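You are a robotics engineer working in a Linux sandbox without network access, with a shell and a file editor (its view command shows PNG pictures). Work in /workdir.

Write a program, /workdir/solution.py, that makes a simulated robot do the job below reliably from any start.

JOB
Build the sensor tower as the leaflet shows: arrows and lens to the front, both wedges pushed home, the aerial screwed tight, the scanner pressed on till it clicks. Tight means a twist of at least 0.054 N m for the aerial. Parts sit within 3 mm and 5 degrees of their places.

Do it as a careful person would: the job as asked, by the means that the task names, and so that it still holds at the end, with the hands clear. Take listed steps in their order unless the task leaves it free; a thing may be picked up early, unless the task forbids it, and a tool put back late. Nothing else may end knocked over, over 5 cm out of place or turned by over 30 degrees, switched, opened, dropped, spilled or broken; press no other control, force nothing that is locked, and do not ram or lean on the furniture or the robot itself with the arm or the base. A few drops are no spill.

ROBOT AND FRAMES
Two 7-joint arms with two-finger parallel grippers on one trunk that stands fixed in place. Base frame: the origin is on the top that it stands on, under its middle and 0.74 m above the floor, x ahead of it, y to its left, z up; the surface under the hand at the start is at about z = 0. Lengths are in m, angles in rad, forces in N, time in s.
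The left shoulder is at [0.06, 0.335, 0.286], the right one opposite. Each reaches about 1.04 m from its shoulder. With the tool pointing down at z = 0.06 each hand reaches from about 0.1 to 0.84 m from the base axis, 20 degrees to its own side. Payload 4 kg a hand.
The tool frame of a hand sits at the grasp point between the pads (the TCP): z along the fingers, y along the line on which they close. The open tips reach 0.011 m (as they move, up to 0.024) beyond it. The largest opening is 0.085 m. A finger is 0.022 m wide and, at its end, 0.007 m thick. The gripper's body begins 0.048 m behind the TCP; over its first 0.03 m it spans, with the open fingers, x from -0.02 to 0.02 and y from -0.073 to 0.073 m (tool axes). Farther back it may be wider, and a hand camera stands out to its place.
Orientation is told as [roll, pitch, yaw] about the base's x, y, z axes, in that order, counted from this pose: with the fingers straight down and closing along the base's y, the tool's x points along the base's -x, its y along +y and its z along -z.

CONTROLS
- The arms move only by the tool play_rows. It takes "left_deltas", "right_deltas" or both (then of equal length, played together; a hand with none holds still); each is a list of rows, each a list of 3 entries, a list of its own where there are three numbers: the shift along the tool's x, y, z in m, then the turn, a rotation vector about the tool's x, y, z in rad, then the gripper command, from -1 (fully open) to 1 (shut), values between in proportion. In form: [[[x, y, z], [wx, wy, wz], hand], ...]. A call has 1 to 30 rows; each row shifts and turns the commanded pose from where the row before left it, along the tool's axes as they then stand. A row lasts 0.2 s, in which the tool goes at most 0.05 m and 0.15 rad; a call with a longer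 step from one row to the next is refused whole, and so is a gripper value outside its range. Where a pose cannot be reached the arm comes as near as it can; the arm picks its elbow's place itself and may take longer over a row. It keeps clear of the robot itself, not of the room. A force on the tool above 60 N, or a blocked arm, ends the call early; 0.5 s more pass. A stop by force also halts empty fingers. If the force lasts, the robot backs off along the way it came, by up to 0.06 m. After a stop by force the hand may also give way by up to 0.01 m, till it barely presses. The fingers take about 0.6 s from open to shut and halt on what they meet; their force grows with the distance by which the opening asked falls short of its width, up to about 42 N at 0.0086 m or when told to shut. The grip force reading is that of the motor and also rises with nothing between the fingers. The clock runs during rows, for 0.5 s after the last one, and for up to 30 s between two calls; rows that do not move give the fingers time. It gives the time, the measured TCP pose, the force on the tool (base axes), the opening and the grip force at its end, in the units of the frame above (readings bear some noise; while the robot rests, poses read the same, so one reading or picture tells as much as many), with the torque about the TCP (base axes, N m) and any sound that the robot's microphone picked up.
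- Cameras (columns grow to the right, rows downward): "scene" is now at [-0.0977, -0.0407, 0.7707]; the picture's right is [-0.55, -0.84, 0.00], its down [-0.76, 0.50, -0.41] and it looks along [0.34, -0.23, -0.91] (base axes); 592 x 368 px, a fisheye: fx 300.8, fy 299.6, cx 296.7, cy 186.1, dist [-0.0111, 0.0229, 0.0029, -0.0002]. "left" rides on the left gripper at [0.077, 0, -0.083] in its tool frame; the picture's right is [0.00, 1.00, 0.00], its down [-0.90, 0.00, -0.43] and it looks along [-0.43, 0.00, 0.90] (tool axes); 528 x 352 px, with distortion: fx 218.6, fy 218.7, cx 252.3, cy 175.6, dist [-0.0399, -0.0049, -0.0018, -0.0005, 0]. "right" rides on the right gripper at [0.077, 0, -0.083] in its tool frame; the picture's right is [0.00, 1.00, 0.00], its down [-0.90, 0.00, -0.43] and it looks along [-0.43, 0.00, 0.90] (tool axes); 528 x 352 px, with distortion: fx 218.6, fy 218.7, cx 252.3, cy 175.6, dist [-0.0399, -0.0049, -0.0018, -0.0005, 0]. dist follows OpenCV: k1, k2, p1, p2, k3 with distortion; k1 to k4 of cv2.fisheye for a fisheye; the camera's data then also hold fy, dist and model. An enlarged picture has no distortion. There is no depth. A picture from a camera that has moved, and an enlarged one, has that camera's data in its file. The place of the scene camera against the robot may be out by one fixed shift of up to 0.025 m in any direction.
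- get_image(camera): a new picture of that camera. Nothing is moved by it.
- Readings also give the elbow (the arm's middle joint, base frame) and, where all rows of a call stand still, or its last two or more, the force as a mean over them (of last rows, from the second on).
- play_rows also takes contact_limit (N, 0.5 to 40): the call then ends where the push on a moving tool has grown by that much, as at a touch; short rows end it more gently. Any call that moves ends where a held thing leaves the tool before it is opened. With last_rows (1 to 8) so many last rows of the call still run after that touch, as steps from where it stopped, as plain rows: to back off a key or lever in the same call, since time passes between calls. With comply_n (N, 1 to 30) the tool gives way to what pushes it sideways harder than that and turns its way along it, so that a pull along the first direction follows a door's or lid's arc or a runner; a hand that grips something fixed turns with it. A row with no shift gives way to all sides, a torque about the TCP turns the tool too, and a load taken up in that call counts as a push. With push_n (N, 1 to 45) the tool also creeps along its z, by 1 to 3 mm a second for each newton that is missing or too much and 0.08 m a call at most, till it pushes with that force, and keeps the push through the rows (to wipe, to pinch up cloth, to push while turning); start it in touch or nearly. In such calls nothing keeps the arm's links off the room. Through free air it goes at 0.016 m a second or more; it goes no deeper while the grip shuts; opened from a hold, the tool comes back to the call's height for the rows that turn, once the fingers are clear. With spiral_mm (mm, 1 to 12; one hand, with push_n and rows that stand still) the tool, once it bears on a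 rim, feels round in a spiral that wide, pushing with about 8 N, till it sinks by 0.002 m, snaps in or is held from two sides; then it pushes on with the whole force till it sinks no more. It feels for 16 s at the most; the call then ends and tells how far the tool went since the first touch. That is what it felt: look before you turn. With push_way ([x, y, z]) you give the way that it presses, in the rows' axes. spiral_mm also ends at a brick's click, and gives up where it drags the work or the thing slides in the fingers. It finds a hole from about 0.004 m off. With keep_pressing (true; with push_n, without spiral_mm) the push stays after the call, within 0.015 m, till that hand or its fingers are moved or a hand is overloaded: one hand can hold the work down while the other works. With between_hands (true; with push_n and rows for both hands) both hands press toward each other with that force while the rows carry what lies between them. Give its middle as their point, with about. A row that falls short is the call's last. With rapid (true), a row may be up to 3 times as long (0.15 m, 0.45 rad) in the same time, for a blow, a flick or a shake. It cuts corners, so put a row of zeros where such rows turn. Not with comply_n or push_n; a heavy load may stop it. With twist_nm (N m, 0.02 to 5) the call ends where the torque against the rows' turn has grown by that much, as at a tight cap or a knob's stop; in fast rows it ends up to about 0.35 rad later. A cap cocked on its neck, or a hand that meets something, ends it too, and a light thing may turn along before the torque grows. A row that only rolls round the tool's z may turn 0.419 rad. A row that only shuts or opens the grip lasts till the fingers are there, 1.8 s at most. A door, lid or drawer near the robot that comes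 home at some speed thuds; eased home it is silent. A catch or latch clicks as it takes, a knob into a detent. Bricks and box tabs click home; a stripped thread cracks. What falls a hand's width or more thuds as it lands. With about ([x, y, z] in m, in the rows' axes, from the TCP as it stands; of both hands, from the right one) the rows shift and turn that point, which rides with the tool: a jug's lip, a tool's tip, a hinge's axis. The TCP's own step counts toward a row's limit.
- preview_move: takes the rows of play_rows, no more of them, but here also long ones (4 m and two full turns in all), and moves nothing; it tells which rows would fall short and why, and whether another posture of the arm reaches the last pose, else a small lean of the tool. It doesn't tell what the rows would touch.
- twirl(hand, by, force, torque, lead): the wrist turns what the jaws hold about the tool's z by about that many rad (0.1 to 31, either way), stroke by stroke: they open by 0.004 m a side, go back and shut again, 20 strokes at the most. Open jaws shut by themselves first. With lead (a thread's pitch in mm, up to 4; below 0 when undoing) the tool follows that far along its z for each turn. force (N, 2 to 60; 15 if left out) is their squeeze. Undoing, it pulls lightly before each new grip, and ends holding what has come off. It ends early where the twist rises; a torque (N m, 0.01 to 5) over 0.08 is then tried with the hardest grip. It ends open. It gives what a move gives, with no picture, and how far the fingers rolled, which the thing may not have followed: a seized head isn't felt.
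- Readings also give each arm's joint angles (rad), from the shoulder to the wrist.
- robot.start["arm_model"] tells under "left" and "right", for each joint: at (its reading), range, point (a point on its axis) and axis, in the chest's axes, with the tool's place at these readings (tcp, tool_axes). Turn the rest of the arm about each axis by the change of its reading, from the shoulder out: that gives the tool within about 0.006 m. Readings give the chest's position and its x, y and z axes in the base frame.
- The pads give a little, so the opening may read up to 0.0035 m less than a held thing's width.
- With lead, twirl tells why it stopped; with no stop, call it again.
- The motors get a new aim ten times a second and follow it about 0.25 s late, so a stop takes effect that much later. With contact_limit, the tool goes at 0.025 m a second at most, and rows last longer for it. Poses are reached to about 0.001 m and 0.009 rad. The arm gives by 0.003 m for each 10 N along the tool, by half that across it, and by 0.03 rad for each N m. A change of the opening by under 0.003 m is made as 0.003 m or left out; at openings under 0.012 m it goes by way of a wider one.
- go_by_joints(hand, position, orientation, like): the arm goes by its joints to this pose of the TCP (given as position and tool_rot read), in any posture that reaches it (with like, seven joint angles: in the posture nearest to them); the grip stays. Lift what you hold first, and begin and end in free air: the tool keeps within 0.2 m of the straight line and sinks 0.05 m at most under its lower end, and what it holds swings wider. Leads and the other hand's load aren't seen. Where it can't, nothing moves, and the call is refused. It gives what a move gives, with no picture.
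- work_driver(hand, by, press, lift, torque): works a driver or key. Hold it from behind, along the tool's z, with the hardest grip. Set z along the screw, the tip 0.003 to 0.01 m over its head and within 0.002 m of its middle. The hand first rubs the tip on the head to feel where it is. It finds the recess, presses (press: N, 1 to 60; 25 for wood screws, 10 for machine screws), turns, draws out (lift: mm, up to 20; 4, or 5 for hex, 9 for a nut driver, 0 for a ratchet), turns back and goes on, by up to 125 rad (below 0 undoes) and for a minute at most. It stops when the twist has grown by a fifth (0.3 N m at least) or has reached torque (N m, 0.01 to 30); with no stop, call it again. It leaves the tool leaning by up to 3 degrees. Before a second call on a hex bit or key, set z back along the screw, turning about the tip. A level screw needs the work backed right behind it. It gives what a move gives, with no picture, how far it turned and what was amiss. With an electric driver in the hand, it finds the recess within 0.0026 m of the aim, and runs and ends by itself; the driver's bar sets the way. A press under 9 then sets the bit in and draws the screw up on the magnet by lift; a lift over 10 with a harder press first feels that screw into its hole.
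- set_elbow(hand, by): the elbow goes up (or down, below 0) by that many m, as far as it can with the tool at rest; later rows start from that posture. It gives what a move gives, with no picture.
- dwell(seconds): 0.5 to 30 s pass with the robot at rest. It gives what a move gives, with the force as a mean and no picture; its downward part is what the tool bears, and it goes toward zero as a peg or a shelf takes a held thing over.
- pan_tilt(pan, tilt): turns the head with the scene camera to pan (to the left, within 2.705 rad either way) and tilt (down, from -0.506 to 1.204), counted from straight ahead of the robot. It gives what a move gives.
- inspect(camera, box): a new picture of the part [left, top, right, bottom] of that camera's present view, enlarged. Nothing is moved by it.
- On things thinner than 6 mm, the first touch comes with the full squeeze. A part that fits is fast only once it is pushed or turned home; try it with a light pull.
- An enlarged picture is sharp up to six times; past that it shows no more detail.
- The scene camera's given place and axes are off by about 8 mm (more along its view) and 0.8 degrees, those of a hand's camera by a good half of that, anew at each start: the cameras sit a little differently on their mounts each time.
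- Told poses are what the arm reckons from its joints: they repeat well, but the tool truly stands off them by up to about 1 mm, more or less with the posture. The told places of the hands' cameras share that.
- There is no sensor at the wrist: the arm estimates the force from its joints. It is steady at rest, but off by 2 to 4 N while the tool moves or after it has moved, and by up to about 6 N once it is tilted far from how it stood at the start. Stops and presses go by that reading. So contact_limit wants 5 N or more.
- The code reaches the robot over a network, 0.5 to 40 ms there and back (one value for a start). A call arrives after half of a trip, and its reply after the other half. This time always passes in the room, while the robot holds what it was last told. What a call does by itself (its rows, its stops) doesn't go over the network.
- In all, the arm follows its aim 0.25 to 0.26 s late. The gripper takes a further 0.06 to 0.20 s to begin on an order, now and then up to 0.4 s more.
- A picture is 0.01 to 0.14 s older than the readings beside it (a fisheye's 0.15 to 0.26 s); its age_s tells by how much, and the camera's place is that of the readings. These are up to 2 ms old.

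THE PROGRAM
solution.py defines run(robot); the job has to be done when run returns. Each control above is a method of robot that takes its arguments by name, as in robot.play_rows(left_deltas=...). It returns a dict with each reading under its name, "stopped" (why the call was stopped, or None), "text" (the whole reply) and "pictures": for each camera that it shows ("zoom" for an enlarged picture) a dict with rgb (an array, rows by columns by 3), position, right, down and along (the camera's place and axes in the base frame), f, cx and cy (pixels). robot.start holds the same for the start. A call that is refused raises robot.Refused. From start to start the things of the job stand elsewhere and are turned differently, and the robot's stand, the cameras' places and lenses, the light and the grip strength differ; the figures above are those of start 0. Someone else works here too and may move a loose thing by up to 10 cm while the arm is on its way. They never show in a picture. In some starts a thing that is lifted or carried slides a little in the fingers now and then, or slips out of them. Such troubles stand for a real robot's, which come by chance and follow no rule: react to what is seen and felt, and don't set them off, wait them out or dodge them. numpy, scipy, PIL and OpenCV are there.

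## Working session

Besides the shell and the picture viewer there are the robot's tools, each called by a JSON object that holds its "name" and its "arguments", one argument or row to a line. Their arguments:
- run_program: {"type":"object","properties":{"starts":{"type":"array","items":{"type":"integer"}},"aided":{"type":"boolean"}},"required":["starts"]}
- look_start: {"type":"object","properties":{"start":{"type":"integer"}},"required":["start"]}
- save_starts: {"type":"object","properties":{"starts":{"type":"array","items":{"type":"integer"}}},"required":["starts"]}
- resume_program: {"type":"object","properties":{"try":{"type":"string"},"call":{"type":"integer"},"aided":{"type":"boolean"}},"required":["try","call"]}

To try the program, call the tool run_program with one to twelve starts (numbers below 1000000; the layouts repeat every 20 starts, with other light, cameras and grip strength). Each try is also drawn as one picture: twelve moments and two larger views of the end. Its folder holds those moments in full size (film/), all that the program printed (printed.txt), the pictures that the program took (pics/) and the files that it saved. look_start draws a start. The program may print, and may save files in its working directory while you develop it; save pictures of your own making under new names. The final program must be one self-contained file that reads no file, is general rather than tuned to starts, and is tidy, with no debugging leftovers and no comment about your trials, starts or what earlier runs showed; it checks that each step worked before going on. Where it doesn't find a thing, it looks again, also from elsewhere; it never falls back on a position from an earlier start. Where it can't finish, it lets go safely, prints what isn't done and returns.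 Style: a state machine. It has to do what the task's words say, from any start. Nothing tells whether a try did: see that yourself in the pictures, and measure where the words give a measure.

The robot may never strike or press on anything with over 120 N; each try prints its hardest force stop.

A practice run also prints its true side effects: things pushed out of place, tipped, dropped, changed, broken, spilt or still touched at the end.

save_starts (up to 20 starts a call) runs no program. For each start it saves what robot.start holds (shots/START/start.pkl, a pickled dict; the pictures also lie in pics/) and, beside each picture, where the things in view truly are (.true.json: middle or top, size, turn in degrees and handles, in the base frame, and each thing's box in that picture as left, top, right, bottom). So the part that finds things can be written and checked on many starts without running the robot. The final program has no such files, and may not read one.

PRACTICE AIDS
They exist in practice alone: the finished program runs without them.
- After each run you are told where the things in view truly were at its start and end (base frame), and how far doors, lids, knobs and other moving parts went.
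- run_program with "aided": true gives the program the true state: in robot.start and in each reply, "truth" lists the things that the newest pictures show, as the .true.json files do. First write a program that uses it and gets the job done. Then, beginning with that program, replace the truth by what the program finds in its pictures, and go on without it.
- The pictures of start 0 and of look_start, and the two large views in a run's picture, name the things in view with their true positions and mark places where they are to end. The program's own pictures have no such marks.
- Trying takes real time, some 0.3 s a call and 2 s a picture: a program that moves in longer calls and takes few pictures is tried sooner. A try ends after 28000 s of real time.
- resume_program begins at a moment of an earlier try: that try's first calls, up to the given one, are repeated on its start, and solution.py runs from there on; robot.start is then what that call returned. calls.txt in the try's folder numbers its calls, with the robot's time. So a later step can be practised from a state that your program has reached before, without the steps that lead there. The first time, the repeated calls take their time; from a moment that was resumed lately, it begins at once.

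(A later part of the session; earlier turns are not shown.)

```bash
cd /workdir/dev; wc -l *.py; cat hdr.py a_geom.py b_parts.py
```

```text
   268 a_geom.py
   197 b_parts.py
   247 c_vision.py
   187 d_arm.py
    77 dbg.py
    32 e1.py
    36 e2.py
    46 e3.py
    63 e4.py
     8 e5.py
    43 e6.py
   272 e_world.py
   238 f_sight.py
   245 g_job.py
    14 hdr.py
    42 kin0.py
    56 lib0.py
    29 meas.py
    92 vis1.py
    14 x1.py
    15 x2.py
    34 x3.py
    15 x4.py
  2270 total
import collections
import functools
import heapq
import itertools
import math

import cv2
import numpy as np
from scipy import ndimage
from scipy.optimize import least_squares
from scipy.sparse.csgraph import shortest_path
from scipy.spatial.transform import Rotation


# ---------------------------------------------------------------- geometry
# A pose is a 4x4 matrix. Shapes are drawn in mm; everything else is in m.

MM = 0.001
DEG = math.pi / 180
UP = np.array([0.0, 0.0, 1.0])
HERE = np.eye(4)


def pose(at=(0, 0, 0), turn=(0, 0, 0)):
    """A pose from a place and a rotation vector."""
    return frame(at, cv2.Rodrigues(np.array(turn, float))[0])


def frame(at, axes):
    T = np.eye(4)
    T[:3, :3], T[:3, 3] = axes, at
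    return T


def shift(x=0.0, y=0.0, z=0.0):
    return frame((x, y, z), np.eye(3))


def turn(x=0.0, y=0.0, z=0.0):
    return pose(turn=(x, y, z))


def flat(x, y, z, yaw):
    return pose((x, y, z), (0, 0, yaw))


def inv(T):
    return frame(-T[:3, :3].T @ T[:3, 3], T[:3, :3].T)


def apply(T, points):
    return np.asarray(points) @ T[:3, :3].T + T[:3, 3]


def rotvec(T):
    return Rotation.from_matrix(T[:3, :3]).as_rotvec()


def offset(A, B):
    """The shift and the turn from pose A to pose B, in A's axes."""
    D = inv(A) @ B
    return np.r_[D[:3, 3], rotvec(D)]


def moved(T, by):
    """The pose that lies at this offset from T."""
    return T @ pose(by[:3], by[3:])


def apart(A, B):
    """The distance and the angle between two poses."""
    by = offset(A, B)
    return np.linalg.norm(by[:3]), np.linalg.norm(by[3:])


def line(start, goal, step=0.008):
    """Poses from start to goal, at most a step (and three times as many rad) apart."""
    whole = offset(start, goal)
    count = math.ceil(max(np.linalg.norm(whole[:3]), np.linalg.norm(whole[3:]) / 3, 1e-9) / step)
    return [moved(start, whole * k / count) for k in range(count + 1)]


def yaw_of(T):
    return math.atan2(T[1, 0], T[0, 0])


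def levelled(T):
    return flat(*T[:2, 3], 0, yaw_of(T))


def lean_of(T):
    return math.acos(np.clip(T[2, 2], -1, 1))


def wrap(angle):
    return (angle + math.pi) % (2 * math.pi) - math.pi


def unit(v):
    return v / (np.linalg.norm(v, axis=-1, keepdims=True) + 1e-12)


def bare(points):
    """Points as balls of no size."""
    return np.c_[points, np.zeros(len(points))]


def rect(x0, x1, y0, y1, radius=0.0):
    if not radius:
        return [(x0, y0), (x1, y0), (x1, y1), (x0, y1)]
    r = radius
    centres = [(x1 - r, y0 + r), (x1 - r, y1 - r), (x0 + r, y1 - r), (x0 + r, y0 + r)]
    return [(x + r * math.cos(a), y + r * math.sin(a)) for k, (x, y) in enumerate(centres)
            for a in np.linspace(k - 1, k, 5) * math.pi / 2]


def disc(radius, x=0.0, y=0.0, sides=32):
    return [(x + radius * math.sin(a), y + radius * math.cos(a))
            for a in np.arange(sides) * 2 * math.pi / sides]


def mirrored(half):
    """A whole outline from its half at x > 0."""
    return list(half) + [(-x, y) for x, y in reversed(half) if x]


class Prism:
    """An outline with holes, drawn out along the x, y or z axis; with no depth it is a print."""

    AXES = {"z": np.eye(3), "y": np.eye(3)[:, [0, 2, 1]], "x": np.eye(3)[:, [1, 2, 0]]}

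    def __init__(self, colour, outline, low, high, axis="z", holes=(), bevel=0.0):
        self.colour, self.axes, self.bevel = colour, self.AXES[axis], bevel * MM
        self.low, self.high, self.solid = low * MM, high * MM, high > low
        self.rings = []
        for k, ring in enumerate([outline, *holes]):
            anticlockwise = cv2.contourArea(np.float32(ring), True) > 0
            self.rings.append(MM * np.array(ring if anticlockwise == (k == 0) else ring[::-1], float))
        self.starts = np.vstack(self.rings)
        self.ends = np.vstack([np.roll(ring, -1, 0) for ring in self.rings])
        self.box = np.c_[[self.starts.min(0), self.starts.max(0)], [self.low, self.high]]

    def edges(self):
        """Rows of: start, end, the normals of the two faces, bevel, whether it lies in a smooth face."""
        rows = []
        for ring in self.rings:
            run = unit(np.roll(ring, -1, 0) - ring)
            out = np.c_[run[:, 1], -run[:, 0], np.zeros(len(ring))]
            for i, (a, b) in enumerate(zip(ring, np.roll(ring, -1, 0))):
                if not self.solid:
                    rows.append([*a, self.high, *b, self.high, *UP, *unit(UP + 1e-3 * out[i]), 0, 0])
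                    continue
                rows.append([*a, self.high, *b, self.high, *UP, *out[i], self.bevel, 0])
                rows.append([*a, self.low, *b, self.low, *-UP, *out[i], self.bevel, 0])
                convex = run[i - 1, 0] * run[i, 1] > run[i - 1, 1] * run[i, 0]
                smooth = run[i - 1] @ run[i] > 0.85
                rows.append([*a, self.low, *a, self.high, *out[i - 1], *out[i],
                             self.bevel * (convex and not smooth), smooth])
        rows = np.array(rows, float)
        rows[:, :12] = (rows[:, :12].reshape(-1, 3) @ self.axes.T).reshape(-1, 12)
        return rows

    def skin(self, spacing):
        """Evenly spread rows of a point on the faces and its normal."""
        def spread(a, b):
            n = max(1, round(np.linalg.norm(b - a) / spacing))
            return np.linspace(a, b, 2 * n + 1)[1::2]

        grid = np.array(list(itertools.product(*(spread(*self.box[:, k]) for k in (0, 1)))))
        caps = [(self.high, UP), (self.low, -UP)][:1 + self.solid]
        rows = [[*p, z, *normal] for p in grid[self.covers(grid)] for z, normal in caps]
        if self.solid:
            run = self.ends - self.starts
            passed = np.cumsum(np.linalg.norm(run, axis=1))
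            for s in spread(0.0, passed[-1]):
                k = np.searchsorted(passed, s)
                way = unit(run[k])
                rows += [[*self.ends[k] - way * (passed[k] - s), z, way[1], -way[0], 0]
                         for z in spread(self.low, self.high)]
        return (np.reshape(rows, (-1, 3)) @ self.axes.T).reshape(-1, 6)

    def covers(self, flat_points):
        """Which points of the outline's plane lie in the outline."""
        p, a, b = flat_points[:, None], self.starts, self.ends
        spans = (a[:, 1] > p[..., 1]) != (b[:, 1] > p[..., 1])
        x = a[:, 0] + (p[..., 1] - a[:, 1]) * (b[:, 0] - a[:, 0]) / (b[:, 1] - a[:, 1] + 1e-15)
        return (spans & (p[..., 0] < x)).sum(1) % 2 == 1

    def distance(self, points, radii):
        """How far these balls are from the prism; below 0 where they reach into it."""
        p = points @ self.axes
        beyond = np.maximum(self.box[0] - p, p - self.box[1])
        gap = np.linalg.norm(np.maximum(beyond, 0), axis=1) - radii
        near = np.flatnonzero(gap < 0.03)
        if len(near):
            run, to = self.ends - self.starts, p[near, None, :2] - self.starts
            along = np.clip((to * run).sum(2) / (run * run).sum(1), 0, 1)
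            side = np.linalg.norm(to - along[..., None] * run, axis=2).min(1)
            both = np.c_[np.where(self.covers(p[near, :2]), -side, side), beyond[near, 2]]
            gap[near] = np.linalg.norm(np.maximum(both, 0), axis=1) + np.minimum(both.max(1), 0) - radii[near]
        return gap

    def blocks(self, points, eye):
        """Which lines of sight from the points to the eye pass through this prism."""
        def side(origin, way, q):
            return way[..., 0] * (q[..., 1] - origin[..., 1]) - way[..., 1] * (q[..., 0] - origin[..., 0])

        hit = np.zeros(len(points), bool)
        p = points @ self.axes
        sight = eye @ self.axes - p
        t = (self.box[:, None] - p) / np.where(np.abs(sight) < 1e-9, 1e-9, sight)
        enter, leave = np.maximum(t.min(0).max(1), 0), np.minimum(t.max(0).min(1), 1)
        near = np.flatnonzero(enter <= leave)
        if len(near):
            u, v = ((p[near, :2] + sight[near, :2] * at[near, None])[:, None] for at in (enter, leave))
            a, b = self.starts, self.ends
            crosses = (side(a, b - a, u) * side(a, b - a, v) < 0) & (side(u, v - u, a) * side(u, v - u, b) < 0)
            hit[near] = crosses.any(1) | self.covers((u + v)[:, 0] / 2)
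        return hit


class Shape:
    """A thing made of prisms; the first one gives its main colour."""

    def __init__(self, *prisms):
        self.prisms, self.colour = prisms, prisms[0].colour
        rows = np.vstack([prism.edges() for prism in prisms])
        self.a, self.b, self.n1, self.n2 = (rows[:, k:k + 3] for k in (0, 3, 6, 9))
        self.bevel, self.smooth = rows[:, 12], rows[:, 13] > 0
        self.box = np.array([np.minimum(self.a, self.b).min(0), np.maximum(self.a, self.b).max(0)])
        self.middle, self.radius = self.box.mean(0), np.linalg.norm(np.ptp(self.box, axis=0)) / 2
        self.corners = np.array(list(itertools.product(*self.box.T)))

    def skin(self):
        """Points spread over the faces, their normals and their colours."""
        rows = [prism.skin(min(self.radius / 7, np.ptp(prism.box, axis=0).max() / (5 if prism.solid else 12)))
                for prism in self.prisms]
        colours = np.concatenate([[prism.colour] * len(r) for prism, r in zip(self.prisms, rows)])
        return *np.hsplit(np.vstack(rows), 2), colours

    def wire(self):
        """Points on the edges, one in each cell of a 6 mm grid."""
        edge, part = self.along_edges(4 * MM)
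        points = np.vstack([self.a, self.a[edge] + (self.b - self.a)[edge] * part[:, None]])
        return points[np.unique(np.round(points / (6 * MM)), axis=0, return_index=True)[1]]

    def distance(self, points, radii):
        return np.min([prism.distance(points, radii) for prism in self.prisms if prism.solid], axis=0)

    def blocks(self, points, eye):
        return np.any([prism.blocks(points, eye) for prism in self.prisms], axis=0)

    def along_edges(self, spacing):
        """Evenly spread places on the edges, as edge numbers and fractions."""
        counts = np.maximum(1, np.round(np.linalg.norm(self.b - self.a, axis=1) / spacing)).astype(int)
        edge = np.repeat(np.arange(len(counts)), counts)
        return edge, (np.arange(len(edge)) - (np.cumsum(counts) - counts)[edge] + 0.5) / counts[edge]

    def outline(self, spacing, eye):
        """Points on the edges that show from the eye, the edges' directions, the ways out of the thing,
        and which points lie on the silhouette."""
        edge, part = self.along_edges(spacing)
        run = self.b[edge] - self.a[edge]
        length = np.linalg.norm(run, axis=1)
        point, run = self.a[edge] + run * part[:, None], unit(run)
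        n1, n2, sight = self.n1[edge], self.n2[edge], unit(eye - point)
        face1, face2 = (n1 * sight).sum(1) > 0, (n2 * sight).sum(1) > 0
        rim = face1 != face2
        mid, across = unit(n1 + n2), unit(np.cross(run, sight))
        across *= np.where((across * np.where(rim[:, None], mid, n2 - n1)).sum(1) < 0, -1, 1)[:, None]
        inset = mid / (mid * n1).sum(1, keepdims=True)
        rounded = point + self.bevel[edge, None] * (np.where(rim[:, None], across, mid) - inset)
        sparse = np.diff(np.floor(np.cumsum(np.minimum(length / spacing, 1))), prepend=0) > 0
        shows = np.where(self.smooth[edge], rim, face1 | face2) & sparse
        shows[shows] = ~self.blocks((point + 0.25 * MM * (mid + sight))[shows], eye)
        return rounded[shows], run[shows], across[shows], rim[shows]


def block(x0, x1, y0, y1, z0, z1, colour="grey"):
    return Prism(colour, rect(x0, x1, y0, y1), z0, z1)


# ---------------------------------------------------------------- the kit
# Each shape has its foot at z = 0 and its front towards -y.

BASE = Shape(
    Prism("blue", rect(-95, 95, -85, 85, 10), 4, 16, bevel=0.3,
          holes=[rect(x - 6.9, x + 6.9, y - 12.75, y + 12.75) for x in (-45, 45) for y in (-21.1, 21.1)]),
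    Prism("black", rect(-25.6, 25.6, -18.6, 18.6), 16, 21.5, holes=[rect(-22.6, 22.6, -15.6, 15.6)]),
    Prism("cream", mirrored([(0, -82), (9, -70), (3.2, -70), (3.2, -60)]), 16.05, 16.05))
GYRO = Shape(
    Prism("red", rect(-22, 22, -15, 15), 0, 22, bevel=1.0),
    Prism("white", mirrored([(0, -11), (9, 2), (3.1, 2), (3.1, 11.3)]), 22.05, 22.05))
WALL = Shape(Prism("blue", mirrored(
    [(9.1, 12), (9.1, 1.5), (10.6, 0), (31.4, 0), (32.9, 1.5), (32.9, 12), (64, 12), (64, 81.8), (53.1, 81.8),
     (51.9, 80.6), (51.9, 46.5), (38.1, 46.5), (38.1, 80.6), (36.9, 81.8), (17.9, 81.8), (17.9, 114.8),
     (15.9, 116.8)]), -6.3, 6.3, "y", holes=[rect(-7, 7, 93.5, 104)], bevel=0.3))
PANEL_HALF = [(36.9, 0), (38.1, 1.2), (38.1, 35.5), (51.9, 35.5), (51.9, 1.2), (53.1, 0), (64, 0), (64, 69.6)]
REAR = Shape(Prism("blue", mirrored(PANEL_HALF), -6.3, 6.3, "y", holes=[rect(-22, 22, 40, 56.2, 3)], bevel=0.3))
FRONT = Shape(Prism("blue", mirrored(PANEL_HALF + [(14.8, 69.6), (13.6, 68.4), (13.6, 39.5)]), -6.3, 6.3, "y",
                    bevel=0.3))
CAMERA = Shape(
    Prism("grey", mirrored([(19.8, -13), (19.8, -0.7), (13.1, -0.7), (13.1, 13.05), (19.8, 13.05), (19.8, 18)]),
          0, 28.6, bevel=0.8),
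    Prism("black", disc(8, 0, 11.5, 24), -18, -13, "y", bevel=0.8))
ROOF = Shape(
    Prism("blue", rect(-80, 80, -62, 62, 8), 0, 12, bevel=0.3,
          holes=[rect(x - 6.95, x + 6.95, -18.65, 18.65) for x in (-45, 45)]),
    Prism("black", disc(15.15), 12, 23.5, bevel=1.2),
    Prism("brass", disc(5.85, 56, 46, 6), 12, 15.5),
    Prism("brass", disc(3, 56, 46, 16), 15.5, 24.3, bevel=1.0))
WEDGE = Shape(Prism("yellow", [(18, 0), (18, 26), (4.1, 26), (4.1, 9.8), (-8.9, 9.8), (-18, 6), (-18, 1.5), (-16, 0)],
                    -6.3, 6.3, "y", bevel=0.8))
AERIAL = Shape(
    Prism("black", disc(5.8, sides=24), 13, 38, bevel=1.0),
    Prism("black", disc(4.1, sides=16), 38, 62),
    Prism("black", disc(3.6, sides=16), 62, 85, bevel=2.0),
    Prism("brass", disc(6.8, sides=24), 0, 13, bevel=0.5))
SCANNER = Shape(
    Prism("black", disc(27), 0, 22.2, holes=[disc(15.4)]),
    Prism("black", disc(24.3), 22.2, 46.5, bevel=3.0),
    Prism("orange", disc(24.6), 24.1, 27.2))
HOLDER = Shape(
    block(-90, 90, -100, 100, 0, 12, "wood"),
    *(block(-51, 21, y + side - 4, y + side + 4, 12, 34, "wood") for y in (-75, -25, 25, 75) for side in (-11, 11)))
LEAFLET = Shape(Prism("white", [(-96.5, 0), (96.5, 0), (96.5, 3), (45, 265), (42, 265)], -210, 210, "x"))
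TABLE = Shape(Prism("table", rect(-400, 400, -600, 600), 0, 0))
MARKS = {BASE: Shape(BASE.prisms[2]), GYRO: Shape(GYRO.prisms[1]), ROOF: Shape(*ROOF.prisms[2:])}  # tell the way round


# The gripper, in the tool frame. The balls (x, y, z, radius) go round its body, its cameras and the wrist.
FULL_GAP = 0.085
PALM = Shape(block(-21, 21, -32, 32, -78, -47))
DOWN = frame((0, 0, 0), np.diag([-1.0, 1.0, -1.0]))
HAND_BALLS = MM * np.array(
    [(0, y, -68, 21) for y in (-20, 0, 20)] + [(0, 0, z, 41) for z in (-112, -135)]
    + [(0, 0, z, 46) for z in range(-160, -300, -27)] + [(82, y, -98, 23) for y in (-8, 8)]
    + [(50, 0, -105, 20), (-42, 0, -100, 23)] + [(62, y, -154, 24) for y in (-28, 0, 28)], float)


def protrusion(gap):
    """How far the fingertips reach beyond the TCP at this opening."""
    return math.sqrt(0.05715 ** 2 - (gap / 2 - 0.0055) ** 2) - 0.0325


@functools.lru_cache(None)
def fingers(gap_mm):
    """Both fingers at this opening."""
    y, tip, shut = gap_mm / 2, protrusion(gap_mm * MM) / MM, 1 - gap_mm * MM / FULL_GAP
    knuckle = [(y + 2, tip - 37.5), (y + 14, tip - 37.5), (y + 31, tip - 47), (69 - 8 * shut, 26 * shut - 86),
               (64 - 6 * shut, 22 * shut - 94), (8, -90), (8, -72)]
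    outlines = [(rect(y, y + 7, tip - 37.5, tip), 11), (rect(y + 7, y + 13, tip - 37.5, tip - 6.5), 7.5),
                (knuckle, 18), (knuckle, 6)]
    return Shape(*(Prism("black", [(side * a, b) for a, b in outline], -half, half, "x")
                   for outline, half in outlines for side in (-1, 1)))


class Grip:
    """A way to hold a part: the middle of the pads' touch, the width between them, how far the fingertips
    go beyond that middle (all in mm), and the tool's axes."""

    def __init__(self, at, width, depth, axes, cost):
        self.touch, self.width, self.cost = np.array(at) * MM, width * MM, cost
        self.T = shift(*self.touch) @ axes @ shift(z=depth * MM - protrusion(self.width))


def from_above(at, width, depth, yaws=(0, 180), leans=(0, 12, -12, 24, -24, 36, -36), cost=0.0):
    return [Grip(at, width, depth, turn(z=yaw * DEG) @ turn(y=lean * DEG) @ DOWN, cost)
            for yaw in yaws for lean in leans]


def all_round(at, width, depth, axis):
    """The grips that close along this axis of the part, from every side."""
    onto = {"x": turn(z=90 * DEG), "y": HERE, "z": turn(x=90 * DEG)}[axis]
    return [Grip(at, width, depth, onto @ turn(y=lean * DEG) @ turn(z=flip * DEG) @ DOWN, 0.5)
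            for lean in ROUND for flip in (0, 180)]


def resting(shape, up):
    """The pose of a shape that lies on z = 0 with its middle over the origin and this side of it up."""
    R = frame((0, 0, 0), Rotation.align_vectors([UP], [up])[0].as_matrix())
    return shift(*-apply(R, shape.middle)[:2], -apply(R, shape.a)[:, 2].min()) @ R


ROUND = range(0, 360, 15)
SIDES = [(0, 1, 0), (0, -1, 0), (1, 0, 0), (-1, 0, 0), (0, 0, -1)]
STEEPEST = 52 * DEG


class Kind:
    """What is the same for all parts of one kind.

    grips: those it can be built in with; shifts: further ones, good for moving it or turning it over;
    entries: the distances (mm) from its seat at which it meets what takes it; way: its way in;
    turns: the yaws at which it looks the same; sides: those that may be up when it has fallen."""

    def __init__(self, shape, grips, shifts, entries, way=(0, 0, -1), turns=(0,), sides=SIDES):
        self.shape, self.grips, self.shifts = shape, grips, shifts
        self.entries, self.way = np.array(entries) * MM, np.array(way, float)
        self.turns, self.round = [turn(z=yaw * DEG) for yaw in turns], len(turns) > 2
        self.rests = [resting(shape, up) for up in [UP, *sides]]

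    def all_grips(self):
        """The grips with which nothing but the pads touches the part."""
        def free(grip):
            hand = np.vstack([HAND_BALLS, bare(fingers(round(grip.width / MM) + 2).wire)])
            return self.shape.distance(apply(grip.T, hand[:, :3]), hand[:, 3]).min() > 0
        return self.grips + [grip for grip in self.shifts if free(grip)]

    def usable(self, T, grip):
        """Whether this grip can be had on a part that lies on the table at T."""
        tool = T @ grip.T
        return (lean_of(tool @ DOWN) < STEEPEST
                and apply(tool, fingers(round(grip.width / MM)).wire)[:, 2].min() > 0.7 * MM)

    def turnings(self):
        """For each way to lie, how often the part has to be put down anew before it stands upright."""
        usable = np.array([[any(self.usable(rest @ S, grip) for S in (self.turns if self.round else [HERE]))
                            for grip in self.all_grips] for rest in self.rests])
        return shortest_path((usable @ usable.T).astype(float), indices=0)


KINDS = {
    "gyro": Kind(
        GYRO, from_above((0, 0, 16), 30, 6.5) + from_above((0, 0, 16), 44, 6.5, (90, 270)),
        [grip for axis, width in zip("xyz", (44, 30, 22)) for grip in all_round((0, 0, 11), width, 1.5, axis)],
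        [5.5]),
    "wall": Kind(
        WALL, from_above((0, 0, 107), 12.6, 14),
        all_round((0, 0, 100), 35.8, -3.5, "x") + all_round((0, 0, 100), 35.8, 4, "x")
        + [grip for x in (-50, 0, 50) for grip in all_round((x, 0, 30), 12.6, 10, "y")],
        [12], turns=(0, 180)),
    "rear panel": Kind(
        REAR, from_above((0, 0, 60), 12.6, 18),
        [grip for x in (-48, 48) for grip in all_round((x, 0, 53), 12.6, 9, "y")]
        + [grip for x in (-25, 25) for depth in (-3.5, 4) for grip in all_round((x, 0, 34.8), 69.6, depth, "z")],
        [70, 34.5], turns=(0, 180)),
    "front panel": Kind(
        FRONT, from_above((0, 0, 33), 12.6, 7.5, leans=[0])
        + from_above((22, 0, 58), 12.6, 11, cost=0.7) + from_above((-22, 0, 58), 12.6, 11, cost=0.7),
        [grip for x in (-48, 48) for grip in all_round((x, 0, 53), 12.6, 9, "y")]
        + [grip for x in (-25, 25) for depth in (-3.5, 4) for grip in all_round((x, 0, 34.8), 69.6, depth, "z")],
        [70, 34.5], turns=(0, 180)),
    "camera": Kind(
        CAMERA, from_above((0, 2.5, 25), 31, 4),
        all_round((0, -3, 14.3), 39.6, 3, "x") + all_round((0, 2, 14.3), 28.6, 3, "z"), [30]),
    "roof": Kind(ROOF, from_above((0, 0, 19), 30.3, 5.3, ROUND, [0]), [], [35], sides=[]),
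    "wedge": Kind(
        WEDGE, from_above((16.5, 0, 16), 12.6, 9),
        all_round((10, 0, 11), 12.6, 1.5, "y") + all_round((11, 0, 13), 26, -3.5, "z")
        + all_round((11, 0, 22), 13.9, -3.5, "x") + all_round((0, 0, 4), 36, -3.5, "x"),
        [22.1], way=(-1, 0, 0), sides=SIDES[:3] + [(0.67, 0, -0.74)]),
    "aerial": Kind(
        AERIAL, from_above((0, 0, 32), 11.6, 7, [0], [0]), all_round((0, 0, 26), 11.6, -3.5, "y"),
        [8.8], turns=ROUND, sides=[(1, 0, 0.04)]),
    "scanner": Kind(
        SCANNER, from_above((0, 0, 37), 48.6, 8), all_round((0, 0, 15), 54, 3, "y"),
        [11.5], turns=ROUND, sides=[(1, 0, 0), (0, 0, -1)]),
}

# The leaflet's steps in their order: name, kind, place on the base, what takes it, place on the holder.
STEPS = [
    ("gyro module", "gyro", shift(z=0.016), ["base"], None),
    ("left wall", "wall", flat(-0.045, 0, 0.004, 90 * DEG), ["base"], shift(-0.015, 0.075, 0.012)),
    ("right wall", "wall", flat(0.045, 0, 0.004, 90 * DEG), ["base"], shift(-0.015, 0.025, 0.012)),
    ("rear panel", "rear panel", shift(0, 0.045, 0.016), ["left wall", "right wall"], shift(-0.015, -0.025, 0.012)),
    ("front panel", "front panel", shift(0, -0.045, 0.016), ["left wall", "right wall"],
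     shift(-0.015, -0.075, 0.012)),
    ("camera", "camera", shift(0, -0.0512, 0.0555), ["front panel"], None),
    ("roof", "roof", shift(z=0.0858), ["left wall", "right wall"], None),
    ("left wedge", "wedge", flat(-0.0472, 0, 0.0978, 180 * DEG), ["left wall"], None),
    ("right wedge", "wedge", flat(0.0472, 0, 0.0978, 0), ["right wall"], None),
    ("aerial", "aerial", shift(0.056, 0.046, 0.1013), ["roof"], shift(0.077, 0.05, 0.012)),
    ("scanner", "scanner", shift(z=0.0978), ["roof"], None),
]
```

```bash
cd /workdir/dev; cat d_arm.py e_world.py
```

```text
# ---------------------------------------------------------------- the robot

COLUMN = Shape(Prism("grey", disc(53), 0, 45), block(-70, 72, -23, 23, 45, 112),
               Prism("grey", [(12, 110), (-40, 110), (-200, 720), (-150, 720)], -23, 23, "y"))
STANDS = Shape(*(prism for y in (-330, 330)  # with the margin that the robot keeps from itself
                 for prism in (Prism("grey", disc(60, 60, y), 0, 230), block(0, 120, y - 75, y + 75, 230, 345))))


def hand_at(T, gap):
    return [(fingers(round(gap / MM)), T), (PALM, T)]


class Chain:
    """The kinematics of one arm, for many postures at once."""

    UPPER, FORE, WRIST = 0.4208, 0.3143, 0.3095
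    MARGINS = np.array([0.1, 0.1, 0.1, 0.04, 0.1, 0.08, 0.2])

    def __init__(self, model, chest):
        self.zero, self.limits = np.array(model["at"]), np.array(model["range"]).T
        self.points, self.axes = apply(chest, model["point"]), unit(np.array(model["axis"]) @ chest[:3, :3].T)
        self.tool = chest @ frame(model["tcp"], Rotation.from_matrix(np.array(model["tool_axes"]).T).as_matrix())

    def forward(self, q):
        """The tool's poses, and a point on each joint's axis with that axis."""
        R, t = np.tile(np.eye(3), (len(q), 1, 1)), np.zeros((len(q), 3))
        points, axes = [], []
        for point, axis, angle in zip(self.points, self.axes, (q - self.zero).T):
            points.append(R @ point + t)
            axes.append(R @ axis)
            R = R @ Rotation.from_rotvec(angle[:, None] * axis).as_matrix()
            t = points[-1] - R @ point
        T = np.tile(HERE, (len(q), 1, 1))
        T[:, :3, :3], T[:, :3, 3] = R, t
        return T @ self.tool, np.stack(points, 1), np.stack(axes, 1)

    def inverse(self, goals, swivel=0.0):
        """Elbow-up postures for these poses with the upper arm rolled by `swivel`, and which are reached."""
        goals = np.array(goals)
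        wrist = goals[:, :3, 3] - self.WRIST * goals[:, :3, 2] - self.points[1]
        span = np.clip(np.linalg.norm(wrist, axis=1), 0.15, 0.73)
        q = np.zeros((len(goals), 7))
        q[:, 0] = np.arctan2(wrist[:, 1], wrist[:, 0]) * self.axes[0, 2]
        q[:, 1] = (np.arctan2(np.hypot(wrist[:, 0], wrist[:, 1]), wrist[:, 2])
                   - np.arccos((self.UPPER ** 2 + span ** 2 - self.FORE ** 2) / (2 * self.UPPER * span)))
        q[:, 2] = swivel
        q[:, 3] = np.arccos((span ** 2 - self.UPPER ** 2 - self.FORE ** 2) / (2 * self.UPPER * self.FORE))
        q[:, 5] = math.pi - q[:, 1] - q[:, 3]
        T, _, axes = self.forward(q)
        q[:, 6] = np.arctan2((np.cross(T[:, :3, 0], goals[:, :3, 0]) * axes[:, 6]).sum(1),
                             (T[:, :3, 0] * goals[:, :3, 0]).sum(1))
        free = [0, 1, 3, 4, 5, 6]
        for _ in range(14):
            T, points, axes = self.forward(q)
            twist = Rotation.from_matrix(goals[:, :3, :3] @ T[:, :3, :3].transpose(0, 2, 1)).as_rotvec()
            error = np.c_[goals[:, :3, 3] - T[:, :3, 3], 0.3 * twist]
            if np.abs(error).max() < 1e-4:
                break
            J = np.concatenate([np.cross(axes, T[:, None, :3, 3] - points), 0.3 * axes], axis=2)[:, free]
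            step = np.linalg.solve(J @ J.transpose(0, 2, 1) + 1e-5 * np.eye(6), J @ error[..., None])[..., 0]
            q[:, free] += step * np.minimum(1, 0.5 / (np.abs(step).max(1, keepdims=True) + 1e-9))
        q = wrap(q)
        inside = np.all((q > self.limits[0] + self.MARGINS) & (q < self.limits[1] - self.MARGINS), axis=1)
        return q, inside & (np.abs(error).max(1) < 1e-3)

    def links(self, q):
        """Balls round the upper arm and the forearm."""
        points = self.forward(q)[1]
        centres = np.vstack([np.linspace(points[:, a], points[:, b], 8)[2 if a == 1 else 1:].reshape(-1, 3)
                             for a, b in ((1, 3), (3, 5))])
        return np.c_[centres, np.full(len(centres), 0.06)]


class Arm:
    """One arm with its gripper and camera. `aim` is the pose that it was last told to take."""

    SWIVELS = (0.0, 0.5, -0.5)
    PARKED = np.array([0.0, -0.45, 0.0, 1.65, 0.0, 0.65, 0.0])

    def __init__(self, link, name):
        self.link, self.name = link, name
        start = link.robot.start
        self.chain = Chain(start["arm_model"][name], frame(start["chest position"], np.array(start["chest axes"]).T))
        self.aim, self.lens, self.mount = self.T, inv(self.T) @ View(start["pictures"][name]).told, HERE
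        self.grip = 1.0 if self.reading("grip_force") > 5 else 1 - 2 * min(self.gap / FULL_GAP, 1)

    def reading(self, key):
        return np.array(self.link.reply[f"{self.name}_{key}"])

    @property
    def T(self):
        axes = Rotation.from_euler("xyz", self.reading("tool_rot")).as_matrix()
        return frame(self.reading("position"), axes) @ DOWN

    @property
    def q(self):
        return self.reading("joint angles")

    @property
    def gap(self):
        return float(self.reading("finger_gap"))

    @property
    def force(self):
        return self.reading("ft_force")

    def play(self, poses, **options):
        """Plays a row to each of these poses; true if they all ran."""
        for first in range(0, len(poses), 30):
            path = [self.aim, *poses[first:first + 30]]
            rows = [[*offset(A, B).reshape(2, 3).tolist(), self.grip] for A, B in zip(path, path[1:])]
            reply = self.link.call("play_rows", **{self.name + "_deltas": rows}, **options)
            self.aim = self.T if "push_n" in options else path[-1]
            if reply["stopped"]:
                passed = [T for A, B in zip(path, path[1:]) for T in line(A, B, 0.3 * MM)]
                self.aim = min(passed, key=lambda T: np.linalg.norm((T - self.T)[:3, 3]))
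                if apart(self.aim, self.T)[0] > 0.002:
                    self.aim = self.T
                return False
            note("      error", O6(self.aim, self.T))  #DBG
        return True

    def glide(self, *legs, **options):
        """Goes in straight lines; each leg is a pose and the step to take towards it in a row."""
        poses = [self.aim]
        for goal, step in legs:
            poses += line(poses[-1], goal, step)[1:]
        return self.play(poses[1:], **options)

    def stand(self, rows, **options):
        return self.play([self.aim] * rows, **options)

    def set_gap(self, gap):
        self.grip = float(1 - 2 * min(gap / FULL_GAP, 1))
        self.stand(1)

    def swing(self, q):
        """Goes by the joints to this posture; true if it got there."""
        goal = self.chain.forward(q[None])[0][0]
        angles = Rotation.from_matrix((goal @ DOWN)[:3, :3]).as_euler("xyz")
        reply = self.link.call("go_by_joints", hand=self.name, position=goal[:3, 3].tolist(),
                               orientation=angles.tolist(), like=q.tolist())
        self.aim = self.T if reply["stopped"] else goal
        return not reply["stopped"]

    def look(self, points=None):
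        """A picture from the hand, enlarged on these points, and the tool's pose in it."""
        view = self.link.enlarge(self.name, self.T @ self.lens @ self.mount, self.mount, points)
        view.tool = view.told @ inv(self.lens)
        return view


class Link:
    """The calls to the robot, with its last readings and what was heard."""

    def __init__(self, robot):
        self.robot, self.reply, self.heard = robot, robot.start, ""
        self.lenses = {name: (p["f"], np.array([p["cx"], p["cy"]]), np.array(p["rgb"].shape[1::-1]))
                       for name, p in robot.start["pictures"].items()}

    def call(self, control, **arguments):
        self.reply = getattr(self.robot, control)(**arguments)
        self.heard += str(self.reply.get("sound") or "")
        trace_call(self, control, arguments)  #DBG
        return self.reply

    def enlarge(self, camera, T, mount, points):
        """An undistorted picture round these points from the camera at T; with none, of all that it sees."""
        f, centre, size = self.lenses[camera]
        middle, half = size / 2, size / 2
        if points is not None:
            local = apply(inv(T), points)
            uv = local[:, :2] / np.maximum(local[:, 2:], 0.02)
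            if camera == "scene":
                radius = np.linalg.norm(uv, axis=1, keepdims=True) + 1e-9
                uv *= np.arctan(radius) / radius
            uv = np.clip(centre + f * uv, 0, size)
            middle = (uv.max(0) + uv.min(0)) / 2
            shape = np.ones(2) if camera == "scene" else size / size[1]
            half = np.minimum(shape * max(28, (np.ptp(uv, axis=0) / shape).max() / 2 + 6), size / 2)
            middle = np.clip(middle, half, size - half)
        box = np.r_[middle - half, middle + half].round().astype(int).tolist()
        view = View(self.robot.inspect(camera=camera, box=box)["pictures"]["zoom"], mount)
        trace_view(self, camera, view)  #DBG
        return view


# ---------------------------------------------------------------- the workplace and the planning

# The table top with the walls behind it and to its left, in the table's frame.
ROOM = Shape(block(-900, 500, -900, 700, -200, 0), block(400, 600, -900, 700, 0, 1500),
             block(-900, 600, 600, 800, 0, 1500))
HOVER = 0.07  # how far back from a grip the hand stands to look
PICK_SPARE, DROP_SPARE = 0.016, 0.008  # how much wider than the part the fingers open
Stop = collections.namedtuple("Stop", "T q swivel")
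Goal = collections.namedtuple("Goal", "T near over turn cost")  # turn: against the seat; None on the table
Plan = collections.namedtuple("Plan", "arm grip pick place goal")


class Trouble(Exception):
    """Something didn't go as planned."""


class Part:
    """A part of the kit. T is where it lies while it is loose; `spot` where it sits on the base once built in."""

    def __init__(self, name, kind, seat, mates, berth):
        self.name, self.kind, self.shape = name, KINDS[kind], KINDS[kind].shape
        self.seat, self.mates, self.berth = seat, mates, berth
        self.T = self.spot = None
        self.handled = self.done = False


def balls_of(poses, local):
    """Balls carried along by each of these poses."""
    return np.vstack([np.c_[apply(T, local[:, :3]), local[:, 3]] for T in poses])


def clearance(balls, items):
    """The least distance, up to 0.03, between the balls and the items."""
    least = 0.03
    for shape, T in items:
        local, margin = apply(inv(T), balls[:, :3]), balls[:, 3:] + max(least, 0)
        near = np.all((local > shape.box[0] - margin) & (local < shape.box[1] + margin), axis=1)
        if near.any():
            least = min(least, shape.distance(local[near], balls[near, 3]).min())
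    return least


class World:
    """What is known of the things on the table, and the moves that keep clear of them."""

    def __init__(self, arms):
        self.arms = arms
        self.table = self.leaflet = self.holder = self.base = None
        self.parts = [Part(*step) for step in STEPS]

    def tower(self, names=None, skip=None):
        """The base and what is built in, in the base's frame."""
        named = [("base", BASE, HERE)] + [(p.name, p.shape, p.spot) for p in self.parts
                                          if p.spot is not None and p is not skip]
        return [(shape, T) for name, shape, T in named if names is None or name in names]

    def stock(self):
        """What still stands in the holder, and the holder, in the holder's frame."""
        return [(HOLDER, HERE)] + [(p.shape, p.berth) for p in self.parts if p.berth is not None]

    def set_holder(self, T):
        self.holder = levelled(T)
        for part in self.parts:
            if part.berth is not None:
                part.T = self.holder @ part.berth

    def around(self, skip=None):
        """All things on the table but the tower and the part to skip."""
        things = [(COLUMN, HERE), (LEAFLET, self.leaflet), (HOLDER, self.holder)]
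        things += [(p.shape, p.T) for p in self.parts if p is not skip and p.spot is None]
        return [(shape, T) for shape, T in things if T is not None]

    def things(self, skip=None):
        return self.around(skip) + (placed(self.tower(skip=skip), self.base) if self.base is not None else [])

    def on_table(self, spots):
        return np.all(np.abs(spots - self.table[:2, 3]) < (0.4, 0.6), axis=1)

    def hand_room(self, poses, gaps, skip=None, load=(), extra=()):
        """The clearance of a hand with its load at these poses."""
        local = np.vstack([fingers(round(gap / MM)).wire for gap in gaps] + [apply(T, s.wire) for s, T in load])
        balls = balls_of(poses, np.vstack([bare(local), HAND_BALLS]))
        return clearance(balls, [(ROOM, self.table), (STANDS, HERE), *self.things(skip), *extra])

    def arm_room(self, arm, q, parked=True):
        """The clearance of an arm in these postures from the room and from the other arm."""
        def body(chain, q):
            return np.vstack([chain.links(q), balls_of(chain.forward(q)[0], HAND_BALLS)])

        other = self.arms[arm is self.arms[0]]
        mine, theirs = body(arm.chain, q), body(other.chain, (other.PARKED if parked else other.q)[None])
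        between = np.linalg.norm(mine[:, None, :3] - theirs[:, :3], axis=2) - mine[:, 3:] - theirs[:, 3]
        fixed = [(ROOM, self.table), (COLUMN, HERE), (LEAFLET, self.leaflet)]
        return min(between.min() - 0.02, clearance(arm.chain.links(q), fixed), clearance(mine, fixed[:1]) + 0.01)

    def stops(self, arm, chains):
        """For each chain of poses, a Stop at its first pose if the arm reaches all of them alike, else None."""
        chains = np.array(chains)
        found = [None] * len(chains)
        for swivel in arm.SWIVELS:
            todo = [k for k, stop in enumerate(found) if stop is None]
            if todo:
                q, ok = arm.chain.inverse(chains[todo].reshape(-1, 4, 4), swivel)
                q, ok = q.reshape(len(todo), -1, 7), ok.reshape(len(todo), -1)
                for k, postures, reached in zip(todo, q, ok):
                    if reached.all() and np.ptp(postures, axis=0).max() < 1.2:
                        found[k] = Stop(chains[k, 0], postures[0], swivel)
        return found

    def posture(self, arm, T, swivel=0.0):
        for each in (swivel, *arm.SWIVELS):
            q, ok = arm.chain.inverse([T], each)
            if ok[0]:
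                return q[0]
        return None

    def vantages(self, arm, target, distance, count):
        """Postures, as unlike as can be, in which the hand's camera faces the target from this far."""
        tools = [turn(z=yaw * DEG) @ DOWN for yaw in range(0, 360, 15)]
        tools = [shift(*target - apply(T @ arm.lens, (0, 0, distance))) @ T for T in tools]
        found = [stop.q for stop in self.stops(arm, [[T] for T in tools]) if stop and abs(stop.q[6]) < 2.2
                 and min(self.hand_room([stop.T], [FULL_GAP]), self.arm_room(arm, stop.q[None])) > 0.02]
        found.sort(key=lambda q: q[6])
        return [found[k] for k in np.unique(np.linspace(0, len(found) - 1, count).astype(int))] if found else []

    def seat(self, part, S, base):
        """The part's goal in the tower, with its poses just before it goes in and above the whole tower."""
        T = base @ part.seat @ S
        way = T[:3, :3] @ part.kind.way
        near = shift(*-way * (part.kind.entries[0] + 5 * MM) + UP * (abs(way[2]) < 0.5) * MM) @ T
        top = max(apply(P, shape.corners)[:, 2].max() for shape, P in self.tower(skip=part) if shape is not AERIAL)
        return Goal(T, near, shift(z=max(0.0, top + 0.018 - near[2, 3])) @ near, S, 0.0)

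    def free_spots(self, part, count=8):
        """Places on the table, handy for both arms, where the part can be put down."""
        spots = np.mgrid[0.1:0.55:0.03, -0.5:0.52:0.03].reshape(2, -1).T
        spots = spots[np.all(np.abs(spots - self.table[:2, 3]) < (0.3, 0.5), axis=1)]
        balls = np.c_[spots, np.full(len(spots), 0.02), np.full(len(spots), part.shape.radius)]
        room = np.min([shape.distance(apply(inv(T), balls[:, :3]), balls[:, 3])
                       for shape, T in [(STANDS, HERE), *self.things(part)]], axis=0)
        reach = np.array([np.linalg.norm(spots - arm.chain.points[1, :2], axis=1) for arm in self.arms])
        costs = np.abs(reach - 0.42).min(0) + 2 * np.maximum(reach.max(0) - 0.62, 0) - 6 * np.minimum(room, 0.06)
        chosen = []
        for k in np.argsort(costs):
            if room[k] > 0.005 and all(np.linalg.norm(spots[k] - spot) > 0.06 for spot, _ in chosen):
                chosen.append((spots[k], 2 * costs[k]))
        return chosen[:count]

    def pick_room(self, part, T, width):
        return self.hand_room(line(T, T @ shift(z=-HOVER), 0.012), [width, min(width + PICK_SPARE, FULL_GAP)], part)

    def picks(self, part, arm, grips):
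        """The pairs of a grip and a Stop with which this arm reaches the part."""
        starts = part.kind.turns if part.kind.round else [HERE]
        tools = [(grip, part.T @ S @ grip.T) for grip in grips for S in starts]
        tools = [(grip, T) for grip, T in tools if lean_of(T @ DOWN) < STEEPEST]
        stops = self.stops(arm, [(T, T @ shift(z=-HOVER), shift(z=0.04) @ T) for _, T in tools])
        return [(grip, stop) for (grip, _), stop in zip(tools, stops) if stop]

    def places(self, arm, grips, goals):
        """For each grip, the pairs of a goal and a Stop with which this arm reaches it."""
        tools = [(grip, goal) for grip in grips for goal in goals if lean_of(goal.T @ grip.T @ DOWN) < STEEPEST]
        stops = self.stops(arm, [[P @ grip.T for P in goal[:3]] + [goal.T @ grip.T @ shift(z=-HOVER)]
                                 for grip, goal in tools])
        found = collections.defaultdict(list)
        for (grip, goal), stop in zip(tools, stops):
            if stop:
                found[grip].append((goal, stop))
        return found

    def plans(self, part, picks, goals, active):
        """Yields the workable ways from these picks, given for each arm, to these goals, the best first."""
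        def effort(stop):
            lean = lean_of(stop.T @ DOWN)
            return 1.5 * lean + 0.25 * (lean > 0.1) + abs(stop.swivel) + 2 * max(0, 0.9 - stop.q[3])

        def room(plan, stop):
            if id(stop) not in rooms:
                width = plan.grip.width
                if stop is plan.pick:
                    hand = self.pick_room(part, stop.T, width) - 0.5 * MM
                else:
                    poses = [*line(stop.T, stop.T @ shift(z=-HOVER), 0.012), *line(stop.T, plan.goal.near @ plan.grip.T)]
                    hand = self.hand_room(poses, [width, min(width + DROP_SPARE, FULL_GAP)], part)
                rooms[id(stop)] = min(hand, self.arm_room(plan.arm, stop.q[None]))
            return rooms[id(stop)]

        rooms, queue = {}, []
        for arm, reached in zip(self.arms, picks):
            places = self.places(arm, list(dict.fromkeys(grip for grip, _ in reached)), goals)
            for grip, pick in reached:
                fixed = grip.cost + 0.3 * (arm is not active) + effort(pick) + 0.05 * np.abs(pick.q - arm.q).max()
                for goal, place in places[grip]:
                    cost = (fixed + goal.cost + effort(place) + 0.15 * np.abs(place.q - pick.q).max()
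                            + 0.2 * abs(place.q[6]) * (part.shape is AERIAL))
                    queue.append((cost, len(queue), False, Plan(arm, grip, pick, place, goal)))
        heapq.heapify(queue)
        while queue:
            cost, number, checked, plan = heapq.heappop(queue)
            if checked:
                yield plan
            elif room(plan, plan.pick) > 0 and room(plan, plan.place) > 0.3 * MM:
                tight = sum(max(0, 0.008 - room(plan, stop)) for stop in (plan.pick, plan.place))
                heapq.heappush(queue, (cost + 80 * tight, number, True, plan))

    def direct(self, part, active):
        """Yields the ways to take the part from where it lies straight to its seat."""
        picks = [self.picks(part, arm, part.kind.grips) for arm in self.arms]
        return self.plans(part, picks, [self.seat(part, S, self.base) for S in part.kind.turns], active)

    def staged(self, part, active):
        """Yields the ways to put the part down where it is easier to take, or nearer to upright."""
        kind = part.kind
        picks = [[(grip, stop) for grip, stop in self.picks(part, arm, kind.all_grips)
                  if self.pick_room(part, stop.T, grip.width) > 0.5 * MM] for arm in self.arms]
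        for rest in np.argsort(kind.turnings):
            poses = [kind.rests[rest] @ S for S in (kind.turns if kind.round and rest else [HERE])]
            fit = [[(grip, stop) for grip, stop in reached if any(kind.usable(T, grip) for T in poses)]
                   for reached in picks]
            fit = [sorted(reached, key=lambda pair: lean_of(pair[1].T @ DOWN))[:12] for reached in fit]
            if not any(fit) or np.isinf(kind.turnings[rest]):
                continue
            goals = [(flat(*spot, 0, yaw * DEG) @ T, cost) for spot, cost in self.free_spots(part)
                     for yaw in range(0, 360, 30) for T in poses[::2]]
            goals = [Goal(T, shift(z=0.01) @ T, shift(z=0.05) @ T, None, cost) for T, cost in goals]
            tried, lies = set(), part.T
            for plan in self.plans(part, fit, goals, active):
                if id(plan.goal) not in tried and len(tried) < 25:
                    tried.add(id(plan.goal))
                    part.T = plan.goal.T
                    helps = rest or next(self.direct(part, plan.arm), None)
                    part.T = lies
                    if helps:
                        yield plan

    def route(self, arm, goal, gap, part=None, load=()):
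        """Postures that lead from the arm's own to `goal` in straight lines of the joints, or None."""
        rooms = {}

        def room(a, b):
            key = (*a, *b)
            if key not in rooms:
                q = np.linspace(a, b, 2 + int(np.abs(b - a) @ (0.7, 0.7, 0.4, 0.6, 0.3, 0.35, 0.12) / 0.02))
                rooms[key] = min(self.hand_room(arm.chain.forward(q)[0], [gap], part, load),
                                 self.arm_room(arm, q, parked=False) + 0.01)
            return rooms[key]

        def raised(q):
            T = arm.chain.forward(q[None])[0][0]
            above, ok = arm.chain.inverse([shift(z=z) @ T for z in (0.03, 0.07, 0.12, 0.2)], q[2])
            return [[]] + [[p] for p in above[ok] if np.abs(p - q).max() < 1.2]

        start = arm.q
        margins = [min(0.016, room(q, q) - 2 * MM) for q in (start, goal)]
        routes = []
        for (i, first), (j, last) in itertools.product(enumerate(raised(start)), enumerate(raised(goal))):
            middle = ((first or [start])[0] + (last or [goal])[0]) / 2
            bends = [(0, 0), (-0.15, 0), (-0.35, 0), (-0.35, 0.4), (-0.35, -0.4), (-0.7, 0)]
            for k, (shoulder, elbow) in enumerate(bends):
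                via = middle + (0, shoulder, 0, elbow, 0, -shoulder - elbow, 0)
                if k == 0 or np.all((via > arm.chain.limits[0] + 0.05) & (via < arm.chain.limits[1] - 0.05)):
                    routes.append((i + j + bool(i) + bool(j) + 2.5 * k, first, [via] * bool(k), last))
        for _, first, via, last in sorted(routes, key=lambda route: route[0]):
            path = [start, *first, *via, *last, goal]
            least = [0.016] * (len(path) - 1)
            least[0] = margins[0]
            least[-1] = min(least[-1], margins[1])
            if all(room(a, b) > margin for a, b, margin in zip(path, path[1:], least)):
                return path[1:]
        return None
```

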